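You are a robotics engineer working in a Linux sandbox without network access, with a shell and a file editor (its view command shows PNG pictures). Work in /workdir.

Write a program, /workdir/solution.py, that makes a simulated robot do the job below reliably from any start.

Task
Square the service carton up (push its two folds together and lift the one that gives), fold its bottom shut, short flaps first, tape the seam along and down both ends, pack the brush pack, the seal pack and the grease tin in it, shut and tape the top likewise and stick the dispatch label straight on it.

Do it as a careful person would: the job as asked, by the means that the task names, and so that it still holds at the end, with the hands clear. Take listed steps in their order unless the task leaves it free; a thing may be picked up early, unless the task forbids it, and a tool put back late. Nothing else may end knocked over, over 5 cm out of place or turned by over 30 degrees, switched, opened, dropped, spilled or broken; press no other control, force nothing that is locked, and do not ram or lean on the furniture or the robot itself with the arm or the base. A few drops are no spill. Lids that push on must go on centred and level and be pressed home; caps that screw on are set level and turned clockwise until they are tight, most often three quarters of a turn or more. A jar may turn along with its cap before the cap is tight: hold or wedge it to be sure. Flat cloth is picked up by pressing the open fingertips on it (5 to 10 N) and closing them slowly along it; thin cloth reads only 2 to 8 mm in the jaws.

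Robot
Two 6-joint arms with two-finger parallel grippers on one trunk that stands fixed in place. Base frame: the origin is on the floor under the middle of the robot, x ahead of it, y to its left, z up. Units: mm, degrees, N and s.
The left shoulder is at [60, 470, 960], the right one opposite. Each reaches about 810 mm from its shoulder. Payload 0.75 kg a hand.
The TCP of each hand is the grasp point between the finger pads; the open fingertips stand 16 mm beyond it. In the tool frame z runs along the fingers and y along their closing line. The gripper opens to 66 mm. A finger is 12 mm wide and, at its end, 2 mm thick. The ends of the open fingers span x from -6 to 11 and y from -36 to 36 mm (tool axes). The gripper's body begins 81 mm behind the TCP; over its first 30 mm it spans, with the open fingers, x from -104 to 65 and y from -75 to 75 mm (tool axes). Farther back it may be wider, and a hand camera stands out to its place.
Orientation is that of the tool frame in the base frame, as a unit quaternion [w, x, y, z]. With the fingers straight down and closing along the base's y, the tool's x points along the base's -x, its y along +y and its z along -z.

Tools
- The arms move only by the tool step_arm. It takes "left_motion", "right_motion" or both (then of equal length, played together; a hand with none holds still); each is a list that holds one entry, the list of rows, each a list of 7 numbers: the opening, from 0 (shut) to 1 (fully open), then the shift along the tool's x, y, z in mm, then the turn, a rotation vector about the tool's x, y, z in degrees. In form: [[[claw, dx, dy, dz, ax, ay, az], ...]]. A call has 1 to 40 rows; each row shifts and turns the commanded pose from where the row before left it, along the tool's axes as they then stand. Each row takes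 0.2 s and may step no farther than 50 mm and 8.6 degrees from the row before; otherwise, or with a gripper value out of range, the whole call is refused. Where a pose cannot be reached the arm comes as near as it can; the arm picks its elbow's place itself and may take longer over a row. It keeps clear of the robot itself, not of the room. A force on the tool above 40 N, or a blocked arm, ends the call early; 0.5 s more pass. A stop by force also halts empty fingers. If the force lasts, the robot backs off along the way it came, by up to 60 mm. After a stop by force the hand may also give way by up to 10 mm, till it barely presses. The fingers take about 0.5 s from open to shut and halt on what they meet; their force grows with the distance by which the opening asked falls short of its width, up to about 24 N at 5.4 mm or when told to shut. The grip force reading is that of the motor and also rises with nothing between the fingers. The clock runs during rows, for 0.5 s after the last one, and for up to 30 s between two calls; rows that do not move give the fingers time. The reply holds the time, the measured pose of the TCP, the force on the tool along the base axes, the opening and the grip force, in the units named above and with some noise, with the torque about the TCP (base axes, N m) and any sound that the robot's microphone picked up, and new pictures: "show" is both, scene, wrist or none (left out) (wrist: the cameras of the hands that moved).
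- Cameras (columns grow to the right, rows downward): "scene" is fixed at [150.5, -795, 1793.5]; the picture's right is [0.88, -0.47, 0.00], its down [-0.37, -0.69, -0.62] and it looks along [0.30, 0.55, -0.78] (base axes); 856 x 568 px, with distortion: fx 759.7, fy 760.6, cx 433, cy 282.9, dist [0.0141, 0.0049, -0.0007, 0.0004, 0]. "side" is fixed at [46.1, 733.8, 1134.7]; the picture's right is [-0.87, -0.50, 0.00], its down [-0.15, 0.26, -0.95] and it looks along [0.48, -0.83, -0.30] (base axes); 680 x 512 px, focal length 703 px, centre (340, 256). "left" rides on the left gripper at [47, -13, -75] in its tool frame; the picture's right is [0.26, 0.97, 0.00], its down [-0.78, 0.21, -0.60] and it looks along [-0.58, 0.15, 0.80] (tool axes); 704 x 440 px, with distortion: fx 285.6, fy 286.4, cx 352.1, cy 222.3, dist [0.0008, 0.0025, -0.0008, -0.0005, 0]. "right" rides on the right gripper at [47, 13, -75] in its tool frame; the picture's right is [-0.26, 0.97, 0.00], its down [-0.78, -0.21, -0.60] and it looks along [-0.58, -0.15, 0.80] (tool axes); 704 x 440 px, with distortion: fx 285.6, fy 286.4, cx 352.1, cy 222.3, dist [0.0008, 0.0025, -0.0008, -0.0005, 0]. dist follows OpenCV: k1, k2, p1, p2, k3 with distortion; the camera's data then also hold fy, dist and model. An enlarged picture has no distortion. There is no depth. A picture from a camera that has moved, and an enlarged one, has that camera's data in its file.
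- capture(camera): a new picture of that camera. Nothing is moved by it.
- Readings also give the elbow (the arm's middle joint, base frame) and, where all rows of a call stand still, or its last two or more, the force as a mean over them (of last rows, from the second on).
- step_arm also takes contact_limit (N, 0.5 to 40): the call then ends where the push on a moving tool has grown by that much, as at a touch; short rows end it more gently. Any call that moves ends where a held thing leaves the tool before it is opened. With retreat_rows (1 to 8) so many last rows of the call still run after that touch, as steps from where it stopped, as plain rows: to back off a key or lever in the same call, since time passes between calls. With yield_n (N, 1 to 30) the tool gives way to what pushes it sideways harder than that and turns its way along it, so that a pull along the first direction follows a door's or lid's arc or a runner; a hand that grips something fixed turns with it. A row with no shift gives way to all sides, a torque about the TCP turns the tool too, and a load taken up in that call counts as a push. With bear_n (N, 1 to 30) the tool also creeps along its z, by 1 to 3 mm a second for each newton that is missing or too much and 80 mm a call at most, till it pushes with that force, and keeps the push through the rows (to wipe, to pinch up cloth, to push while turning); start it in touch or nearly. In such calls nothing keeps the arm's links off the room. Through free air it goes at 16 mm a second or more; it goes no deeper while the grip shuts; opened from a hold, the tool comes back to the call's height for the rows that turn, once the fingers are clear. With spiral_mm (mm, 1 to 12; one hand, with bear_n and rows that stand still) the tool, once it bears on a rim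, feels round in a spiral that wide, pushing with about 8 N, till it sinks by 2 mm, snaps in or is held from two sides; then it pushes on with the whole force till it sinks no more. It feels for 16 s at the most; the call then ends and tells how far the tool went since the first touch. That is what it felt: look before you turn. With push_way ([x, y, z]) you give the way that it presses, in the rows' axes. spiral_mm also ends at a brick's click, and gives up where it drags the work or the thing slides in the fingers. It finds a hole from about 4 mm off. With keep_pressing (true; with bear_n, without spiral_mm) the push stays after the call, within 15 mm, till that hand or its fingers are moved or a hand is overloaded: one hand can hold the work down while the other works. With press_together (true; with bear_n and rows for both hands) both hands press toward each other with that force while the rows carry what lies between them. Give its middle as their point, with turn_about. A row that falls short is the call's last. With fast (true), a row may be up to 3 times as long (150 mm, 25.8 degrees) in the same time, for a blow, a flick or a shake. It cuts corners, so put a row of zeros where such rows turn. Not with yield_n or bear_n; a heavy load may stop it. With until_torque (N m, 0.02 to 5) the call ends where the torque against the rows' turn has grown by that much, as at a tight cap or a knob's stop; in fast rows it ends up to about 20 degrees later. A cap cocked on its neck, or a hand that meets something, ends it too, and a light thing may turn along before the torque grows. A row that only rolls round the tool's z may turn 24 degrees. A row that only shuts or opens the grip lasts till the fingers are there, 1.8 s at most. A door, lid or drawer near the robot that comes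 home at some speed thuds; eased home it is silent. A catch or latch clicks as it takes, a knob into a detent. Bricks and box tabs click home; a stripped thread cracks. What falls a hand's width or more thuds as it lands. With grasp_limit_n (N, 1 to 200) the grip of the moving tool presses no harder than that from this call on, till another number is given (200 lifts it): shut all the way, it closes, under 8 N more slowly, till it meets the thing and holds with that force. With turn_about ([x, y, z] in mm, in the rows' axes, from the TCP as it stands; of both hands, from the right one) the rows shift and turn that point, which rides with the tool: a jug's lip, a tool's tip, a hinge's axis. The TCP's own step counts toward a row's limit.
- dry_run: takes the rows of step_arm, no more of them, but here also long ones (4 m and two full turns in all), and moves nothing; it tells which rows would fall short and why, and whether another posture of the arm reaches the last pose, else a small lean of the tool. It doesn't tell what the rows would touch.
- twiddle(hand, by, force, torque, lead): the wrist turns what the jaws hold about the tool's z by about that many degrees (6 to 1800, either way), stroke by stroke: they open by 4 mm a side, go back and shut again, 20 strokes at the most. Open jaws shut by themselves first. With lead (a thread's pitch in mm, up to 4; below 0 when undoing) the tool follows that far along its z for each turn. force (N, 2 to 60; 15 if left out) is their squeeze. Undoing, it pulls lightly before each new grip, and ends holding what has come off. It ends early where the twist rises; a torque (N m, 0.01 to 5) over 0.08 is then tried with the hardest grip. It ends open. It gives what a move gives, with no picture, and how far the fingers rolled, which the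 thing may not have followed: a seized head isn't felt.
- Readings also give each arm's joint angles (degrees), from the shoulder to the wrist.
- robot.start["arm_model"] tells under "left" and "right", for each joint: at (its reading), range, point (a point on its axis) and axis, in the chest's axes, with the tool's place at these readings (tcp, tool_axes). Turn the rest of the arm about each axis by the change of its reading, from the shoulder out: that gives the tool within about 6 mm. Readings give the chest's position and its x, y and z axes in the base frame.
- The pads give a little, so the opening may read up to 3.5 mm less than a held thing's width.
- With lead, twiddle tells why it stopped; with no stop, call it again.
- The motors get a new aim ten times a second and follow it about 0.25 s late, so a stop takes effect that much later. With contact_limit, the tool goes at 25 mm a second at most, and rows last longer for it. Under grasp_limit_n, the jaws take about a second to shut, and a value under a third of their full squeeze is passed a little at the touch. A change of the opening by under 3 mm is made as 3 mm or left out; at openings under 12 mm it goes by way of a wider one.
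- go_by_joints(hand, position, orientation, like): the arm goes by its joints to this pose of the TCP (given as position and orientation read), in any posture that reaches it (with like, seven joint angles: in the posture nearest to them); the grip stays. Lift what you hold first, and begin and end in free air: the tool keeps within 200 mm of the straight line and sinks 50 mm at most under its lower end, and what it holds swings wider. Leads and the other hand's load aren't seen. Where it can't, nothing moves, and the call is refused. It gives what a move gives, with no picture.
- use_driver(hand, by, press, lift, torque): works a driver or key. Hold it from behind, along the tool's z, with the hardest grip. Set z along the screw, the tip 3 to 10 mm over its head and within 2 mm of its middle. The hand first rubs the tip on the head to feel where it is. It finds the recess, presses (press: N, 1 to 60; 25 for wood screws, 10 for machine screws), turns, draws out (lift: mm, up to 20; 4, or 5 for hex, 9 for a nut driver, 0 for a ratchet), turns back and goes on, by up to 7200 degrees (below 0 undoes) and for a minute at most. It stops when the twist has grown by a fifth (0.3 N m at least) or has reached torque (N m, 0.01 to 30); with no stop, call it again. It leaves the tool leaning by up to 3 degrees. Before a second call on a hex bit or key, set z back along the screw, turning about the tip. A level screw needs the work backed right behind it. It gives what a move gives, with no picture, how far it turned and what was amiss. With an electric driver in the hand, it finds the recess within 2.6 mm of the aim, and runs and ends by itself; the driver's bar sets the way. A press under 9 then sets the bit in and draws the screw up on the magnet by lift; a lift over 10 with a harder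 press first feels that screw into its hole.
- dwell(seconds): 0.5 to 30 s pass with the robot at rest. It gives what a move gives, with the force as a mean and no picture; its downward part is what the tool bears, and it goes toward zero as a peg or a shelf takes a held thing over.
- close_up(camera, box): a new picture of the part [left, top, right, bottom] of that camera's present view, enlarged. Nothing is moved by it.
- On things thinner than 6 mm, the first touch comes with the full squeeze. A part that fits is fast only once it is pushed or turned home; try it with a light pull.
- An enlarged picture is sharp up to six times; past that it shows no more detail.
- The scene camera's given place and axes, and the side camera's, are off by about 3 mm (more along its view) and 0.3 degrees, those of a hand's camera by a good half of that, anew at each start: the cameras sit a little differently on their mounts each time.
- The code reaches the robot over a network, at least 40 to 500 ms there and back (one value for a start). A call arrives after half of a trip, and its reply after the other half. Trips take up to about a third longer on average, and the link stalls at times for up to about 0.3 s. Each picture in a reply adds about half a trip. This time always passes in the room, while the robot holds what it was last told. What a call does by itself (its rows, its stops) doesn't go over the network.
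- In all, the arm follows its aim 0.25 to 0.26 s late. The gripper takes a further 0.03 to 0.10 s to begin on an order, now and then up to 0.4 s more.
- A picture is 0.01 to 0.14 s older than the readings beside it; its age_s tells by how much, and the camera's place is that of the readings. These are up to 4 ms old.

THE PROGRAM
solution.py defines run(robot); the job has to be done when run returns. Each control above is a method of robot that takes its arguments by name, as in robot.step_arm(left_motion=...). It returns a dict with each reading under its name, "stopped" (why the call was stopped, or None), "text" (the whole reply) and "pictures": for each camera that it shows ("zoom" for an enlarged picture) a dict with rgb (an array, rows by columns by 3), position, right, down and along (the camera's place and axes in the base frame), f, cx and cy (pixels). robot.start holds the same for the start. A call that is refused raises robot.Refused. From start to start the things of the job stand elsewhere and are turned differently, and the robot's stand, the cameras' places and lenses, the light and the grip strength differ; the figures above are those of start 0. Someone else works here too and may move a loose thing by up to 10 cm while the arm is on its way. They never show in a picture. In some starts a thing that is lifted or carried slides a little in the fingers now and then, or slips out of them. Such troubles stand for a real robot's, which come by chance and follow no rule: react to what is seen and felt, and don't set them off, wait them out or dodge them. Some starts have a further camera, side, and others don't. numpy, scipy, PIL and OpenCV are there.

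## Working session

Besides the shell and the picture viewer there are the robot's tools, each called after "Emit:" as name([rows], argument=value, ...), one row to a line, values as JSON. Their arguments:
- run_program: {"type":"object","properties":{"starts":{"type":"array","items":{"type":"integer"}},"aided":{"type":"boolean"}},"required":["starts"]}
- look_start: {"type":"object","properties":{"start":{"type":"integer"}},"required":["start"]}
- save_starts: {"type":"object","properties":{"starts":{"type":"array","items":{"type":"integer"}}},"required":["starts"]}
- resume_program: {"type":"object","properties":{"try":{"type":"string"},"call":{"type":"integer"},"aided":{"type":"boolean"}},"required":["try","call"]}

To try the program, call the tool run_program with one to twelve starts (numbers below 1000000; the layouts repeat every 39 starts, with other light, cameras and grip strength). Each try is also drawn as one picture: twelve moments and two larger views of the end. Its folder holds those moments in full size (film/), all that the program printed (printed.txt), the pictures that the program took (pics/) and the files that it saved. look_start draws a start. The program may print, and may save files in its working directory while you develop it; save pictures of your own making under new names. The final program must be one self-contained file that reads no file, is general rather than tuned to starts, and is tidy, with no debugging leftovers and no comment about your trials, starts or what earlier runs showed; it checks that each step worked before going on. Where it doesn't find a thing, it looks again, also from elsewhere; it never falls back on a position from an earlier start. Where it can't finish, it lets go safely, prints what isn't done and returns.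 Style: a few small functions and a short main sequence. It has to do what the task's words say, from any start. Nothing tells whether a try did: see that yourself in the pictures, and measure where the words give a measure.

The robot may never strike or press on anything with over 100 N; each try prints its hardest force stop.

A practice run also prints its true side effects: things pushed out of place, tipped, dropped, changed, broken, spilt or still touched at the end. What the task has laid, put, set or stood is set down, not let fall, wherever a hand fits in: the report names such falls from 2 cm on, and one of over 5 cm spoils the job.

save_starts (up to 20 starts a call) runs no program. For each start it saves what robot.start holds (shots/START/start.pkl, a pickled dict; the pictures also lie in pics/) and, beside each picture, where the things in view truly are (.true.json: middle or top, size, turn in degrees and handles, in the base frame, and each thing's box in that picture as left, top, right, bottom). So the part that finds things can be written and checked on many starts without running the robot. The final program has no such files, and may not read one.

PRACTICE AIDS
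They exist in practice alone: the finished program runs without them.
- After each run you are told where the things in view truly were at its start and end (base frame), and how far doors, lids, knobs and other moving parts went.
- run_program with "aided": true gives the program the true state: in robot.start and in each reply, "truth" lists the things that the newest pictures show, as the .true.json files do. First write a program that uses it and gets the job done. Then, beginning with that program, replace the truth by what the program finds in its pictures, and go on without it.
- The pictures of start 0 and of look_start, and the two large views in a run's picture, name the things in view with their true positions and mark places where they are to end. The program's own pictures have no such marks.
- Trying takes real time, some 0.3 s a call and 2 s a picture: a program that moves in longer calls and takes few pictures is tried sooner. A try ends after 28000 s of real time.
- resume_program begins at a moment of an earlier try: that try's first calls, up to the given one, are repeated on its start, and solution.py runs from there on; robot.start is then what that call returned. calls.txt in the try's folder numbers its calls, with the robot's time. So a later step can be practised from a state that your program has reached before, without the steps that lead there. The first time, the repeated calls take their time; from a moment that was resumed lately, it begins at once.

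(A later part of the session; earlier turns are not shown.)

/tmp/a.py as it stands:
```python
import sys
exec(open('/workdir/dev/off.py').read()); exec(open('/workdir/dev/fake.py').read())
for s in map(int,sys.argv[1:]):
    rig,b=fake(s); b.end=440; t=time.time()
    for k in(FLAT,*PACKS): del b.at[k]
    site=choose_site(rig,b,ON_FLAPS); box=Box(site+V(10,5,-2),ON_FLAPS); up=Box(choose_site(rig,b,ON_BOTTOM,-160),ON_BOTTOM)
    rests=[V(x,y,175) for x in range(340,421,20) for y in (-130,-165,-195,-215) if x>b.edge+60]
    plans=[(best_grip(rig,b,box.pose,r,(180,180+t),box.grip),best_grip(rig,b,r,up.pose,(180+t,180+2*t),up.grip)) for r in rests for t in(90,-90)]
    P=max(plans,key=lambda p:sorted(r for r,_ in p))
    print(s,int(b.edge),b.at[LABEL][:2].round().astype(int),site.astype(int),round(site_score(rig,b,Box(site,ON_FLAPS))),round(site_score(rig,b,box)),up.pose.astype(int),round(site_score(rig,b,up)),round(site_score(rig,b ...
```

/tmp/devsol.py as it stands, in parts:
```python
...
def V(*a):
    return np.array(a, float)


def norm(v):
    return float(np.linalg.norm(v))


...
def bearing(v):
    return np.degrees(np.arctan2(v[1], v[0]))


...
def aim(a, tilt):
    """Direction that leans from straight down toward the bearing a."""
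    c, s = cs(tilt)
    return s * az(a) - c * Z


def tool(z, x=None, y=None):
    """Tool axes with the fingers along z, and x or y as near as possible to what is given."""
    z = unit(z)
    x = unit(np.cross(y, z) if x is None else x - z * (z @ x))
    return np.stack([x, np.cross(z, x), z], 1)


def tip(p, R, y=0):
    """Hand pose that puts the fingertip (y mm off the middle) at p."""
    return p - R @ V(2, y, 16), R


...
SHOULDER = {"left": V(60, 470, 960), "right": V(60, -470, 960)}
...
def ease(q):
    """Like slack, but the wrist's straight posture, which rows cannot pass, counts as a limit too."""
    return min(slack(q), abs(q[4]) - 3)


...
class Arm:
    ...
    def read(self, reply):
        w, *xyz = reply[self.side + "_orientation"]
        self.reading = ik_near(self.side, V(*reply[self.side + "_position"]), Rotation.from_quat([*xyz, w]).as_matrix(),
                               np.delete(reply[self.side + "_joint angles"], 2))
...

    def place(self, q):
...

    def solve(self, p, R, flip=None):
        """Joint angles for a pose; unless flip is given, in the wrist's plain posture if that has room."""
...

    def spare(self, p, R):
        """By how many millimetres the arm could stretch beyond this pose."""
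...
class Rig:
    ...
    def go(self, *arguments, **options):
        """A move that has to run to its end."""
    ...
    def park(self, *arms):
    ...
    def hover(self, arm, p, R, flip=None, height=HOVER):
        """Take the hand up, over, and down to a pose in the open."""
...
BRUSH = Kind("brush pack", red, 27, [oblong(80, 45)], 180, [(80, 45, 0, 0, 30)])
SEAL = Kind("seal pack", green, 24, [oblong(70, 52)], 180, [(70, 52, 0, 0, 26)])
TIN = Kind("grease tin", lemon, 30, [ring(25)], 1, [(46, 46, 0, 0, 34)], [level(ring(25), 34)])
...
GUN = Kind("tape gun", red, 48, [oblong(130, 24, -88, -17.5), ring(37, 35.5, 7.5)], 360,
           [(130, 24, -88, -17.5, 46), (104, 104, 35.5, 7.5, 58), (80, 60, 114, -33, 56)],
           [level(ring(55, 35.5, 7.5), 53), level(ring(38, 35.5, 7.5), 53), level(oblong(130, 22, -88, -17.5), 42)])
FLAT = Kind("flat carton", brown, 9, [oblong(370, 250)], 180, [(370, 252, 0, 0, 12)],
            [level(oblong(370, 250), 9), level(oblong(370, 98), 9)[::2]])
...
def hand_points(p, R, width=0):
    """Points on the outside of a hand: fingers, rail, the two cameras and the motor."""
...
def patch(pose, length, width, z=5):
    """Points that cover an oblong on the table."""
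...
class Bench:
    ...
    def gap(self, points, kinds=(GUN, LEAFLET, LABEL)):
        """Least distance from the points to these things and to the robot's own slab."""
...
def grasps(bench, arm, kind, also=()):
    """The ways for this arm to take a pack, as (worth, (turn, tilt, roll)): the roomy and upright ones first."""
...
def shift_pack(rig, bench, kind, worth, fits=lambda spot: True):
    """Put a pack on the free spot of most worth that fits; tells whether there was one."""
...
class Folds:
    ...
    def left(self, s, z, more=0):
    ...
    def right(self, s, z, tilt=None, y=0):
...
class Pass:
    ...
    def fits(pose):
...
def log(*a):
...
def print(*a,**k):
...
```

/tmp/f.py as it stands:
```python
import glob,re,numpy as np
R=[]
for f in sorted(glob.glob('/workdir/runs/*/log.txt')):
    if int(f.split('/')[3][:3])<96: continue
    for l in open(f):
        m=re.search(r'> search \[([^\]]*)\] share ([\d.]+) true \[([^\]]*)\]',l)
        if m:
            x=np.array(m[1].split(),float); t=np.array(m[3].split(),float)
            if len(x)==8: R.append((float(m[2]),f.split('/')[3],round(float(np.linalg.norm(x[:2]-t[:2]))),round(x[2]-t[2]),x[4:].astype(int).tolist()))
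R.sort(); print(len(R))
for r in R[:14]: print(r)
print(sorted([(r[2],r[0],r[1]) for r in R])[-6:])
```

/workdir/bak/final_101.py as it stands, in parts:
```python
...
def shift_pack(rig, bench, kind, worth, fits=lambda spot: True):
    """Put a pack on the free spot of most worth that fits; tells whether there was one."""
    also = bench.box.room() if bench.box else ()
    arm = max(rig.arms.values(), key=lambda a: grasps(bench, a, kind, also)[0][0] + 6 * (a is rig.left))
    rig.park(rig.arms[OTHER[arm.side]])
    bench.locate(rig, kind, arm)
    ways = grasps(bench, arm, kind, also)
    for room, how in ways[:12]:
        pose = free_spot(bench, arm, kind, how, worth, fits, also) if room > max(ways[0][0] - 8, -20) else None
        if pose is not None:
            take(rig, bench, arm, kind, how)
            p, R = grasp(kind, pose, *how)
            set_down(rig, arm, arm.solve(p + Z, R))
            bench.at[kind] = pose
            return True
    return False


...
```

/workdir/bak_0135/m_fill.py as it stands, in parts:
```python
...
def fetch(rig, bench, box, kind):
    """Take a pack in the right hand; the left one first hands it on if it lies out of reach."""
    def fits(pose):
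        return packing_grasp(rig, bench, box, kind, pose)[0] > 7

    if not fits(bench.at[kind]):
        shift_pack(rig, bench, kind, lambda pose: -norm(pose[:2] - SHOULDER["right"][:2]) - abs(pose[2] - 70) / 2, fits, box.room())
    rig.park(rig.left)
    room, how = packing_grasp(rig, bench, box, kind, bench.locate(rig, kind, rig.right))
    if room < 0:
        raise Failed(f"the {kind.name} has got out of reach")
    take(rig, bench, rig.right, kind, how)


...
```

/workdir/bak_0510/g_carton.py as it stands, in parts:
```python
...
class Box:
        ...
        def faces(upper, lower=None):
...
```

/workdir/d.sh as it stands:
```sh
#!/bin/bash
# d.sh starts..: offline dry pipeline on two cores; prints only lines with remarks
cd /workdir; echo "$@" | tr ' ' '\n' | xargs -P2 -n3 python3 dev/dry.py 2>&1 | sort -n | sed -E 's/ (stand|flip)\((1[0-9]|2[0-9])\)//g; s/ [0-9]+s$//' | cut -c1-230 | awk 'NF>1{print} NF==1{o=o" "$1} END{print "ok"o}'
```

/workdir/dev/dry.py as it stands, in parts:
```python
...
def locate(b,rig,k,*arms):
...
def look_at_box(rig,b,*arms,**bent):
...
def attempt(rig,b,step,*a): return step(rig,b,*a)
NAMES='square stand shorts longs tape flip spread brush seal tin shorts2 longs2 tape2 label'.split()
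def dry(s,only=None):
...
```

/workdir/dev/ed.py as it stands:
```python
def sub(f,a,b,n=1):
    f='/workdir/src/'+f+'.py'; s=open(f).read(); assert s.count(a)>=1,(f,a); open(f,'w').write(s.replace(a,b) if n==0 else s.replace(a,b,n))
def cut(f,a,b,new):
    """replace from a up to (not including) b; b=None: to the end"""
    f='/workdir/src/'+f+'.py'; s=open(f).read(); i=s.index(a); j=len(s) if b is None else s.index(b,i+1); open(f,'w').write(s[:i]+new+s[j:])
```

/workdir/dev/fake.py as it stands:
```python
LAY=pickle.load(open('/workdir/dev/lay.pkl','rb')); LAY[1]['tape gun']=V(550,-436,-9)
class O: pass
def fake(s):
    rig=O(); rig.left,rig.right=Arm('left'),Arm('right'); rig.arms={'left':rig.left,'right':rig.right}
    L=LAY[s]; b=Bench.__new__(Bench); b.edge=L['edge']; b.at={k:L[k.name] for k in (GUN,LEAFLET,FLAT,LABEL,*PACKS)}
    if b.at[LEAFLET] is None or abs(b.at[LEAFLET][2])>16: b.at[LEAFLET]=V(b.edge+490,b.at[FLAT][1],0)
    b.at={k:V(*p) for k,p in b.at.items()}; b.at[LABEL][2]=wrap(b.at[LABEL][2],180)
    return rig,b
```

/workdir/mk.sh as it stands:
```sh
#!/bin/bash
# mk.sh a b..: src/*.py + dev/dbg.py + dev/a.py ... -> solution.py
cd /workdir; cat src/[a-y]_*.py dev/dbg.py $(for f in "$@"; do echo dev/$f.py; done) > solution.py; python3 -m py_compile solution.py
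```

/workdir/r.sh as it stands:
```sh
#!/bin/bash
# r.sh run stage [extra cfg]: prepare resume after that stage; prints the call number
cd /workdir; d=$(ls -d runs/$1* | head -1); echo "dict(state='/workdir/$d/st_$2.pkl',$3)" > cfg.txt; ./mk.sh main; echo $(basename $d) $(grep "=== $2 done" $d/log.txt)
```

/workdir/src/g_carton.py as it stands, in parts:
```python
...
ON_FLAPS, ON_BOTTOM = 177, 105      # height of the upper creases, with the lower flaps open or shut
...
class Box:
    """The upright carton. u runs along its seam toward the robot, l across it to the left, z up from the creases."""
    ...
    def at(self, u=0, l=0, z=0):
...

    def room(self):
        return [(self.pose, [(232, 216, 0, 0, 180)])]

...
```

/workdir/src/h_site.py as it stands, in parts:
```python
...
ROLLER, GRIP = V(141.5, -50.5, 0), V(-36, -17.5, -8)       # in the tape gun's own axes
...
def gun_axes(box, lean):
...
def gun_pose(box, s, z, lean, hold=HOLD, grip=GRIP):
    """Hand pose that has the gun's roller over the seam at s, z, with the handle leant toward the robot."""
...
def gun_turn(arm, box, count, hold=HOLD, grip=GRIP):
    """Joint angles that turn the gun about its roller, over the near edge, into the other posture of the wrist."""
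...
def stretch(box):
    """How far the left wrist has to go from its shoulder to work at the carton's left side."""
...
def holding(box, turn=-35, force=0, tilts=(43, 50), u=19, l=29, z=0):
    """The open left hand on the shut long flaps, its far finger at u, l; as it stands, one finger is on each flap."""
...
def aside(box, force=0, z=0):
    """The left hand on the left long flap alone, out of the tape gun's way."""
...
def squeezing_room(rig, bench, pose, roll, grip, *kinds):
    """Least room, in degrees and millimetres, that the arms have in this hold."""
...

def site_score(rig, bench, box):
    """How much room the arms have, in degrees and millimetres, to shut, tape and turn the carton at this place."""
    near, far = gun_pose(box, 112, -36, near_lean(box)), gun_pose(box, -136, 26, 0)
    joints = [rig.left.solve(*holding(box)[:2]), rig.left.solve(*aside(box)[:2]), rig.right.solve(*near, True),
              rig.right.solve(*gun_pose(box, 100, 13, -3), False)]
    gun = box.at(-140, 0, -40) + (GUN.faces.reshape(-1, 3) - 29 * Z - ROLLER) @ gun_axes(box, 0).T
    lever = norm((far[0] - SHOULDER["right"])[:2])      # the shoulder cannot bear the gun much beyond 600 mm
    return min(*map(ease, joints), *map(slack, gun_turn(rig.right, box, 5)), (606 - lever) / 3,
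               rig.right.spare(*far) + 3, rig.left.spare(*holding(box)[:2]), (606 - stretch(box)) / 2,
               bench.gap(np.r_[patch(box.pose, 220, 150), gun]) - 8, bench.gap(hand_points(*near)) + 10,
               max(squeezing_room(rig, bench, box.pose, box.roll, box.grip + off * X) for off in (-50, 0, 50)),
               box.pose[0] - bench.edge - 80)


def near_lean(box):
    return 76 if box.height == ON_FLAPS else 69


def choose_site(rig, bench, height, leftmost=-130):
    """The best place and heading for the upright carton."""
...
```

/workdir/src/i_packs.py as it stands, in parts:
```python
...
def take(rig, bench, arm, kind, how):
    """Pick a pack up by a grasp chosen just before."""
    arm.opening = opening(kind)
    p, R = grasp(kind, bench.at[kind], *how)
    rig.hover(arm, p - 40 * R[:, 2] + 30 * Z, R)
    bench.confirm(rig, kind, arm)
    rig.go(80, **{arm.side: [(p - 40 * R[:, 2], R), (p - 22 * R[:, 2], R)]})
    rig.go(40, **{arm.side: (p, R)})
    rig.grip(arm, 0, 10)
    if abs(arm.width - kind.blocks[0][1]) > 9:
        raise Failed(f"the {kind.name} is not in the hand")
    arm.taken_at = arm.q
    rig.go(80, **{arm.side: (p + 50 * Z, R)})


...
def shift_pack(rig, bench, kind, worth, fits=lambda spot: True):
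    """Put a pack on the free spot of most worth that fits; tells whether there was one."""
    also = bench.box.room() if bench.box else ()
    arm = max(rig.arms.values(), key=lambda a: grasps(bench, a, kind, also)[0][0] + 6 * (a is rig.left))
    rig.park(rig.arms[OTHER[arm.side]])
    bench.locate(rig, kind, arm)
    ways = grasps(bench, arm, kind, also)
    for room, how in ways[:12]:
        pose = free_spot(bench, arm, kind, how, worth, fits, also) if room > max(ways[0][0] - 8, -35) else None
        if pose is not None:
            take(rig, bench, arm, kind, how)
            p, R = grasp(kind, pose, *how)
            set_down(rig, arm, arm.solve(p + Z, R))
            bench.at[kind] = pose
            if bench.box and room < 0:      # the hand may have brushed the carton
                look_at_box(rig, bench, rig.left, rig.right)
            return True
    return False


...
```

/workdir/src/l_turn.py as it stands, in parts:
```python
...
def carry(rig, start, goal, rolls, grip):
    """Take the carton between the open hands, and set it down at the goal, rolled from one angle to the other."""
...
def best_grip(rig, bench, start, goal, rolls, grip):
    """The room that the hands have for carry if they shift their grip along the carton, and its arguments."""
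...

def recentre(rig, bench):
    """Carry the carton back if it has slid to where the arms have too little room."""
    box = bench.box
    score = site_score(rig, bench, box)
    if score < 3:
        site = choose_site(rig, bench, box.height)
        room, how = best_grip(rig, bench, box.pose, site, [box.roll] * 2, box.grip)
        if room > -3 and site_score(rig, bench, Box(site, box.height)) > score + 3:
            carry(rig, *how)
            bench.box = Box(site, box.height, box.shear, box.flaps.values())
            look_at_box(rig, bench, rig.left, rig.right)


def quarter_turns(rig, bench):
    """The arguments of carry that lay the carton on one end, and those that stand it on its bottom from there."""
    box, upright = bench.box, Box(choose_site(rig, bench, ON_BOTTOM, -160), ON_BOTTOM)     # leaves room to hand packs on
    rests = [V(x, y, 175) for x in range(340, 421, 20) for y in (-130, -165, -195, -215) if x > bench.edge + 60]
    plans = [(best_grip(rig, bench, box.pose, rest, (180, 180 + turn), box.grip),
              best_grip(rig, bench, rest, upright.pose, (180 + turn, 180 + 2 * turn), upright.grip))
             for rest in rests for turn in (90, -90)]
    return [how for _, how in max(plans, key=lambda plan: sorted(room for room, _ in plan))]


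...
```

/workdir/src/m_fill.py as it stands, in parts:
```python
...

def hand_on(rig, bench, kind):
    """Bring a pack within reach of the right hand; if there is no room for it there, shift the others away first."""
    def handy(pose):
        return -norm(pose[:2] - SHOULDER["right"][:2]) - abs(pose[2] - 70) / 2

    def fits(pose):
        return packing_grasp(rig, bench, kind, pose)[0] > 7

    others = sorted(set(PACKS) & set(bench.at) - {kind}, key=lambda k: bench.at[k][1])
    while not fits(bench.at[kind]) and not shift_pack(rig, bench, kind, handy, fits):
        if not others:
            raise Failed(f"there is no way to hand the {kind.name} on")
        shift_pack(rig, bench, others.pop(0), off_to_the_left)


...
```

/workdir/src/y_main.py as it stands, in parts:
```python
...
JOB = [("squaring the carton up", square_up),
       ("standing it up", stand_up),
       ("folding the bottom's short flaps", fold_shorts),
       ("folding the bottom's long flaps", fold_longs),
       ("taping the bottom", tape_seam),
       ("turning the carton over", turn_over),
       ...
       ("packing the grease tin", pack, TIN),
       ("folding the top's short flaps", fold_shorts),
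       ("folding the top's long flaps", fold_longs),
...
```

View /tmp/m.png

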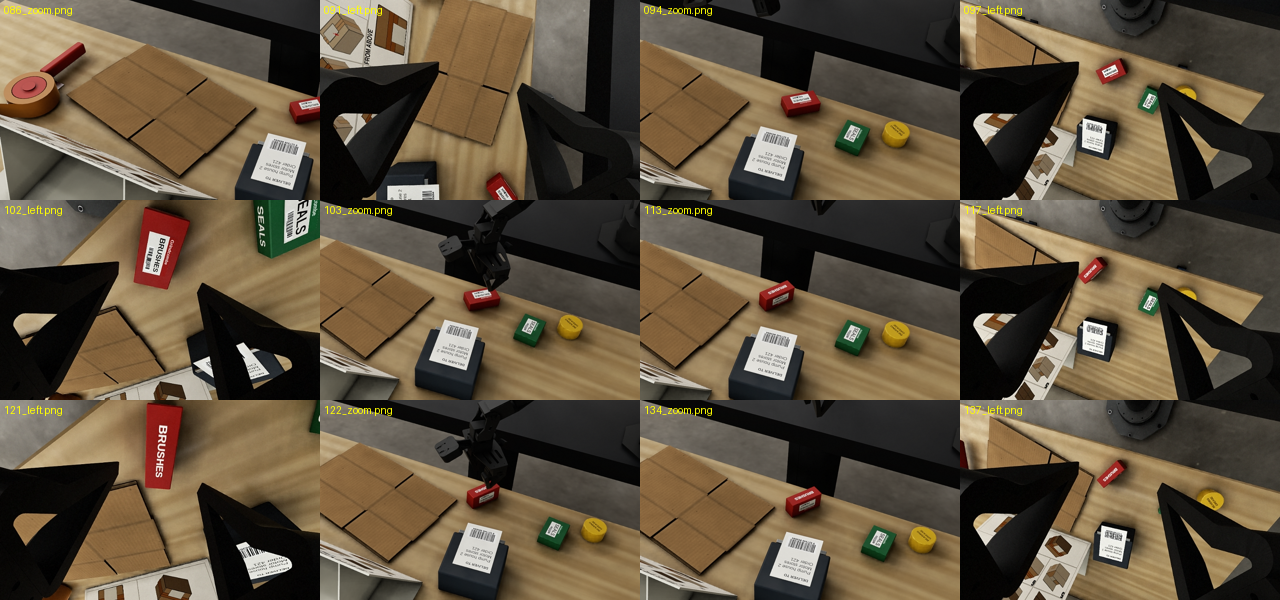

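```bash
cd /workdir && cat > /tmp/e.py <<'E'
exec(open('/workdir/dev/ed.py').read())
sub('i_packs','''    if abs(arm.width - kind.blocks[0][1]) > 9:
''','''    if not kind.blocks[0][4] - 9 < arm.width < kind.blocks[0][1] + 9:      # it may lie on its side
''')
sub('i_packs','max(ways[0][0] - 8, -35)','max(ways[0][0] - 8, -20)')
sub('g_carton','''    def room(self):''','''    def moved(self, pose):
        return Box(pose, self.height, self.shear, self.flaps.values())

    def room(self):''')
cut('h_site','def site_score(','def near_lean(','''def working_room(rig, bench, box):
    """How much room the arms have, in degrees and millimetres, to shut and tape the carton at this place."""
    near, far = gun_pose(box, 112, -36, near_lean(box)), gun_pose(box, -136, 26, 0)
    joints = [rig.left.solve(*holding(box)[:2]), rig.left.solve(*aside(box)[:2]), rig.right.solve(*near, True),
              rig.right.solve(*gun_pose(box, 100, 13, -3), False)]
    gun = box.at(-140, 0, -40) + (GUN.faces.reshape(-1, 3) - 29 * Z - ROLLER) @ gun_axes(box, 0).T
    lever = norm((far[0] - SHOULDER["right"])[:2])      # the shoulder cannot bear the gun much beyond 600 mm
    return min(*map(ease, joints), *map(slack, gun_turn(rig.right, box, 5)), (606 - lever) / 3,
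               rig.right.spare(*far) + 3, rig.left.spare(*holding(box)[:2]), (606 - stretch(box)) / 2,
               bench.gap(np.r_[patch(box.pose, 220, 150), gun]) - 8, bench.gap(hand_points(*near)) + 10,
               box.pose[0] - bench.edge - 80)


def site_score(rig, bench, box):
    """The same, with the room to take the carton between the hands there."""
    squeeze = max(squeezing_room(rig, bench, box.pose, box.roll, box.grip + off * X) for off in (-50, 0, 50))
    return min(working_room(rig, bench, box), squeeze)


''')
cut('l_turn','def recentre(','def quarter_turns(','''def recentre(rig, bench):
    """Carry the carton back if it has slid to where the arms have too little room, unless spread flaps bar the way."""
    box = bench.box
    score = (site_score if box.height == ON_FLAPS else working_room)(rig, bench, box)
    if score < 0 and min(box.flaps.values()) > (-30 if box.height == ON_FLAPS else -16):
        goal = box.moved(choose_site(rig, bench, box.height))
        room, how = best_grip(rig, bench, box.pose, goal.pose, [box.roll] * 2, box.grip)
        if room > -3 and site_score(rig, bench, goal) > score + 5:
            carry(rig, *how)
            bench.box = goal
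            look_at_box(rig, bench, rig.left, rig.right)


''')
sub('m_fill','''def hand_on(rig''','''def slide_box(rig, bench, by):
    """Slide the open carton to the left, or to the right if by is negative, with the right hand inside its wall."""
    def pose(out, z):
        return tip(box.at(0, 0, z) + out * way, tool(aim(bearing(way), 12), x=-way))

    box, way, far = bench.box, np.sign(by) * bench.box.l, abs(by)
    rig.park(rig.left)
    rig.right.opening = 66
    rig.hover(rig.right, *pose(50, 30))
    rig.go(40, right=[pose(50, -20), pose(70 + far, -20), pose(50 + far, -20), pose(50 + far, 30)])
    bench.box = box.moved(box.pose + by * box.l)
    look_at_box(rig, bench, rig.left, rig.right)


def give_way(rig, bench, kind):
    """Slide the carton off a pack that lies too close beside it to be taken."""
    def room(by):
        return grasps(bench, rig.left, kind, box.moved(box.pose - by * box.l).room())[0][0]

    box = bench.box
    if room(0) < min(-2, room(70) - 6) and box.pose[1] > -255:
        slide_box(rig, bench, -next(by for by in (30, 50, 70) if room(by) >= min(0, room(70))))


def back_in_place(rig, bench):
    """Slide the packed carton to the left or right till the arms have room to shut it."""
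    def room(by):
        return min(working_room(rig, bench, box.moved(box.pose + by * box.l)), 10) - abs(by) / 20

    box = bench.box
    by = max((0, -20, *range(20, 121, 10)), key=room)
    if room(0) < 3 and room(by) > room(0) + 3:
        slide_box(rig, bench, by)


def hand_on(rig''')
sub('m_fill','''    while not fits(bench.at[kind]) and not shift_pack(rig, bench, kind, handy, fits):
''','''    if not fits(bench.at[kind]):
        give_way(rig, bench, kind)
    while not fits(bench.at[kind]) and not shift_pack(rig, bench, kind, handy, fits):
''')
sub('y_main','''       ("folding the top's short flaps", fold_shorts),''','''       ("sliding the carton back in place", back_in_place),
       ("folding the top's short flaps", fold_shorts),''')
E
python3 /tmp/e.py; sed -i "s/tin shorts2/tin back shorts2/" dev/main.py; grep -n "NAMES\|JOB" dev/dry.py | cut -c1-200; sed -n '57,92p;139,160p' dev/dbg.py | cut -c1-220
```

```text
42:NAMES='square stand shorts longs tape flip spread brush seal tin shorts2 longs2 tape2 label'.split()
46:    for n,j in zip(NAMES,JOB):
def run(robot):
    robot=Spy(robot)
    try: dev(robot)
    except Exception as e: log('EXC',repr(e),[(f.name,f.lineno) for f in traceback.extract_tb(e.__traceback__) if 'solution' in f.filename][2:]); _print('EXC',repr(e)[:150])
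    finally: pickle.dump((D.views,D.seen,D.rig and D.rig.errors),open('views.pkl','wb'))
import io
KINDS={k.name:k for k in(BRUSH,SEAL,TIN,LABEL,GUN,FLAT,LEAFLET)}
class Pk(pickle.Pickler):
    def persistent_id(s,o):
        if isinstance(o,Kind): return o.name
        if isinstance(o,Spy): return 'robot'
def save_state(S,name):
    D.last=name; B=S['bench'].box
    if B: B.views=list(B.views)
    S['n']=D.n; S['seen']=D.seen; S['stage']=name; sc=S['rig'].reply; S['rig'].reply={k:v for k,v in sc.items() if k not in('pictures',)}
    flat=lambda o:{'__c':type(o).__name__,**{k:flat(v) for k,v in vars(o).items() if k!='log'}} if type(o).__name__ in('Rig','Arm','Bench','Box','Folds','View') else ({k:flat(v) for k,v in o.items()} if type(o) is dict e
    with open(f'st_{name}.pkl','wb') as f: Pk(f).dump(flat(S))
    log(f'=== {name} done call={D.n} t={sc["time_s"]:.0f}')
def load_state(path,robot):
    class U(pickle.Unpickler):
        def persistent_load(s,i): return robot if i=='robot' else KINDS[i]
    def un(o):
        if type(o) is list: return [un(v) for v in o]
        if type(o) is not dict: return o
        o={k:un(v) for k,v in o.items()}
        if '__c' not in o: return o
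        c=globals()[o.pop('__c')]; x=c.__new__(c); x.__dict__.update(o)
        if c is View: x.log=np.log(cv2.GaussianBlur(np.float32(x.rgb),(0,0),.7)+12)
        return x
    S=un(U(open(path,'rb')).load()); r=S['rig']; r.left,r.right=r.arms['left'],r.arms['right']; D.n=S['n']; D.seen.update({k:v for k,v in S['seen'].items() if k not in D.seen}); D.rig=r
    if S['bench'].gun_home is None: S['bench'].gun_home=S['bench'].at[GUN]
    return S
def truebox():
    T=D.seen
    if 'back wall' not in T or 'carton' not in T: return V(0,0,0)
    c=(V(*T['carton']['centre'])+T['back wall']['centre'])/2
def stages(robot,L):
    cfg=eval(open('/workdir/cfg.txt').read()); S={}; names=[n for n,_ in L]; i=0
    if cfg.get('state'): S=load_state(cfg['state'],robot); i=names.index(S['stage'])+1
    else: D.rig=S['rig']=Rig(robot)
    for n,f in L[i:]:
        D.quiet=n in cfg.get('quiet',('survey',)) or cfg.get('quiet')=='all'; f(S); save_state(S,n)
        if n in cfg.get('snap',()): snap(n,V(400,-170,830),520)
        if n==cfg.get('stop'): break
```

```bash
cd /workdir && cat > /tmp/e.py <<'E'
exec(open('/workdir/dev/ed.py').read())
sub('m_fill','''    box = bench.box
    if room(0) < min(-2,''','''    box = bench.box
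    bench.locate(rig, kind, rig.left)
    if room(0) < min(-2,''')
E
python3 /tmp/e.py; sed -i "s/tin shorts2/tin back shorts2/" dev/dry.py; cat > dev/slide.py <<'E'
def _t(rig,bench):
    slide_box(rig,bench,-70); log('room',working_room(rig,bench,bench.box)); back_in_place(rig,bench); log('room',working_room(rig,bench,bench.box))
JOB[10]=('x',_t)
E
./r.sh 106 tin "stop='back'"; ./mk.sh slide main; python3 - <<'E'
exec(open('/workdir/dev/off.py').read()); exec(open('/workdir/dev/fake.py').read())
rig,b=fake(9); b.end=440; del b.at[FLAT]; del b.at[BRUSH]; b.at[TIN]=V(376,272,0)
for bp,sp in (((345,-128,162),(336,-13,159)),((350,-160,169),(336,-13,159)),((350,-160,169),(336,-50,79)),((350,-160,169),(420,-50,120)),((350,-160,169),(300,20,90))):
    box=b.box=Box(bp,ON_BOTTOM); b.at[SEAL]=V(*sp)
    print(bp,sp,[round(grasps(b,rig.left,SEAL,box.moved(box.pose-by*box.l).room())[0][0]) for by in (0,30,50,70)])
for bp in ((350,-160,169),(330,-205,169),(400,-160,163),(370,-270,174),(330,-290,163)):
    box=Box(bp,ON_BOTTOM); o=[]
    for way in(box.l,-box.l):
        for out in (50,140):
            for z in (30,-20):
                q=rig.right.solve(*tip(box.at(0,0,z)+out*way,tool(aim(bearing(way),12),x=-way))); o.append(round(ease(q)))
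        o.append(q.round().astype(int).tolist()[3:])
    print(bp,o)
E
```

```text
106_start218 === tin done call=562 t=1842
(345, -128, 162) (336, -13, 159) [-54, -31, -12, 7]
(350, -160, 169) (336, -13, 159) [-22, 5, 9, 12]
(350, -160, 169) (336, -50, 79) [-17, 9, 10, 11]
(350, -160, 169) (420, -50, 120) [-21, 9, 10, 10]
(350, -160, 169) (300, 20, 90) [10, 12, 12, 12]
(350, -160, 169) [49, 43, 35, 31, [6, 56, -29], 25, 24, 32, 30, [-9, 57, 145]]
(330, -205, 169) [47, 38, 44, 40, [7, 49, -32], 27, 26, 35, 33, [-11, 53, 142]]
(400, -160, 163) [43, 39, 27, 24, [6, 62, -28], 24, 23, 30, 28, [-9, 60, 147]]
(370, -270, 174) [49, 40, 48, 44, [11, 48, -48], 42, 40, 53, 48, [-14, 51, 124]]
(330, -290, 163) [44, 34, 48, 40, [9, 43, -37], 31, 29, 42, 39, [-13, 50, 136]]
```

Emit:
resume_program(try="106_start218", call=562, aided=true)

```text
start 218: the program ran to its end; ended at 1973 s after 31 calls; force stops 0; side effects: none; picture: runs/113_start218/film.png
truly, at the start (base frame, mm): service carton middle [436.0, -185.0, 742.0], turned -99.0 degrees; brush pack middle [357.0, 152.0, 755.0], turned 13.0 degrees; service carton inside top [392.0, -178.0, 818.0], turned -99.0 degrees; seal pack middle [336.0, 295.0, 753.0], turned 58.0 degrees; grease tin middle [555.0, 202.0, 757.0], turned 141.0 degrees; dispatch label middle [446.0, 27.0, 815.0], turned -98.0 degrees; label feeder middle [472.0, 23.0, 777.0], turned -98.0 degrees; service carton left bottom flap middle [358.0, -136.0, 748.0], turned to 0.0 degrees (shut 90.0, open 0.0); service carton front bottom flap middle [349.0, -170.0, 742.0], turned to 0.0 degrees (shut 90.0, open 0.0); service carton left wall middle [442.0, -150.0, 748.0], turned to 2.0 degrees (shut 90.0, open 0.0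); service carton back bottom flap middle [325.0, -318.0, 751.0], turned to 0.0 degrees (shut 90.0, open 0.0); service carton left top flap middle [526.0, -164.0, 748.0], turned to 0.0 degrees (shut 90.0, open 0.0); service carton back wall middle [412.0, -333.0, 751.0], turned to 178.0 degrees (shut 90.0, open 0.0); service carton front top flap middle [524.0, -199.0, 742.0], turned to 0.0 degrees (shut 90.0, open 0.0); service carton right bottom flap middle [323.0, -354.0, 744.0], turned to -0.0 degrees (shut 90.0, open 0.0); service carton right wall middle [407.0, -368.0, 744.0], turned to 2.0 degrees (shut 90.0, open 0.0)
truly, at the end (base frame, mm): service carton middle [398.0, -116.0, 792.0], turned -18.0 degrees; brush pack middle [318.0, -145.0, 762.0], turned 72.0 degrees; service carton inside top [374.0, -189.0, 748.0], turned -18.0 degrees; seal pack middle [443.0, -184.0, 760.0], turned 73.0 degrees; grease tin middle [384.0, -158.0, 761.0], turned -28.0 degrees; dispatch label middle [444.0, 30.0, 815.0], turned -100.0 degrees; service carton front top flap middle [403.0, -102.0, 878.0], turned to -23.5 degrees (shut 90.0, open 0.0); service carton left top flap middle [270.0, -155.0, 877.0], turned to 1.0 degrees (shut 90.0, open 0.0); service carton back top flap middle [347.0, -279.0, 878.0], turned to -25.4 degrees (shut 90.0, open 0.0); service carton right top flap middle [482.0, -224.0, 877.0], turned to 0.0 degrees (shut 90.0, open 0.0); service carton left wall middle [269.0, -155.0, 792.0], turned to 89.0 degrees (shut 90.0, open 0.0); service carton back wall middle [352.0, -263.0, 792.0], turned to 91.0 degrees (shut 90.0, open 0.0); service carton left bottom flap middle [305.0, -166.0, 746.0], turned to 89.9 degrees (shut 90.0, open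 0.0); service carton front bottom flap middle [386.0, -153.0, 742.0], turned to 90.2 degrees (shut 90.0, open 0.0); service carton right wall middle [481.0, -225.0, 792.0], turned to 89.0 degrees (shut 90.0, open 0.0); label feeder middle [470.0, 26.0, 777.0], turned -100.0 degrees
truly, parts that move: service carton left bottom flap turns from 90 (shut) to 0 (open) degrees: 0 at the start, 0 to 89.9 on the way, 89.9 at the end; service carton front bottom flap turns from 90 (shut) to 0 (open) degrees: 0 at the start, 0 to 90.2 on the way, 90.2 at the end; service carton left wall turns from 90 (shut) to 0 (open) degrees: 2 at the start, 2 to 89 on the way, 89 at the end; service carton back bottom flap turns from 90 (shut) to 0 (open) degrees: 0 at the start, 0 to 90.1 on the way, 90.1 at the end; service carton left top flap turns from 90 (shut) to 0 (open) degrees: 0 at the start, 0 to 1 on the way, 1 at the end; service carton back wall turns from 90 (shut) to 0 (open) degrees: 178 at the start, 91 to 178 on the way, 91 at the end; service carton front top flap turns from 90 (shut) to 0 (open) degrees: 0 at the start, -23.5 to 0 on the way, -23.5 at the end; service carton right bottom flap turns from 90 (shut) to 0 (open) degrees: -0 at the start, -0 to 89.9 on the way, 89.9 at the end
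```

```bash
cd /workdir; grep -vE "views_of|view_from" runs/113*/log.txt | sed -E 's/  */ /g; s/ W[0-9.]+ B[0-9.,]*//' | cut -c1-170 | head -24
```

```text
#564 slide_box:1735 R[ 345 -273 1044] e[ 1 -2 -6] F[-6 -4 -3] w65.7 c[385, -153, 792] y-18 t90 T1,0,-24,-25
#565 slide_box:1735 R[ 343 -270 890] e[-1 1 -1] F[-1 1 4] w65.7 
#566 slide_box:1736 R[ 323 -337 892] e[0 1 0] F[ 1 1 -6] w65.7 c[364, -218, 792] y-18 t90 T1,0,-24,-25
 > search [ 339. -289. 163. 91. -2. -25. 0. -28.] share 0.68 true [ 341.5 -291.5 162. ] c[364, -218, 792] y-18 t90 T1,0,-24,-25 
room -32.17436076968795
#580 slide_box:1733 L[ 126 724 1046] e[ -2 0 -15] F[3 6 3] w65.9 c[364, -218, 792] y-18 t90 T.,.,.,-25
#581 slide_box:1735 R[ 355 -240 1045] e[ 2 2 -5] F[-6 -4 -3] w65.7 c[364, -218, 792] y-18 t90 T1,0,-24,-25
#582 slide_box:1735 R[ 351 -244 891] e[-3 -1 0] F[0 0 3] w65.7 
#583 slide_box:1736 R[ 390 -141 886] e[ 4 -3 -5] F[ 1 0 -5] w65.7 c[398, -116, 792] y-18 t90 T1,0,-24,-25
 > search [ 371. -188. 162. 91. -0. -25. -0. -28.] share 0.67 true [ 375. -189.5 162. ] c[398, -116, 792] y-18 t90 T1,0,-24,-25 
room 10.05146400147828
=== back done call=593 t=1972
```

```bash
cd /workdir && echo "dict()" > cfg.txt; ./mk.sh main; ./d.sh 6 9 15 19 23 33; cat src/[a-z]_*.py > solution.py; python3 -m py_compile solution.py; cp solution.py bak/final_114.py
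```

```text
6: square(gap-3rpush_folds) stand(-3) flip(-1)
15: stand(-2)
19: square(gap-4rpush_folds) flip(gap-1lcarry 1)
23: flip(slack-2lcarryJ2 6) seal(j5=2rput_in)
33: square(gap-4rpush_folds) stand(2) flip(8)
ok 9:
```

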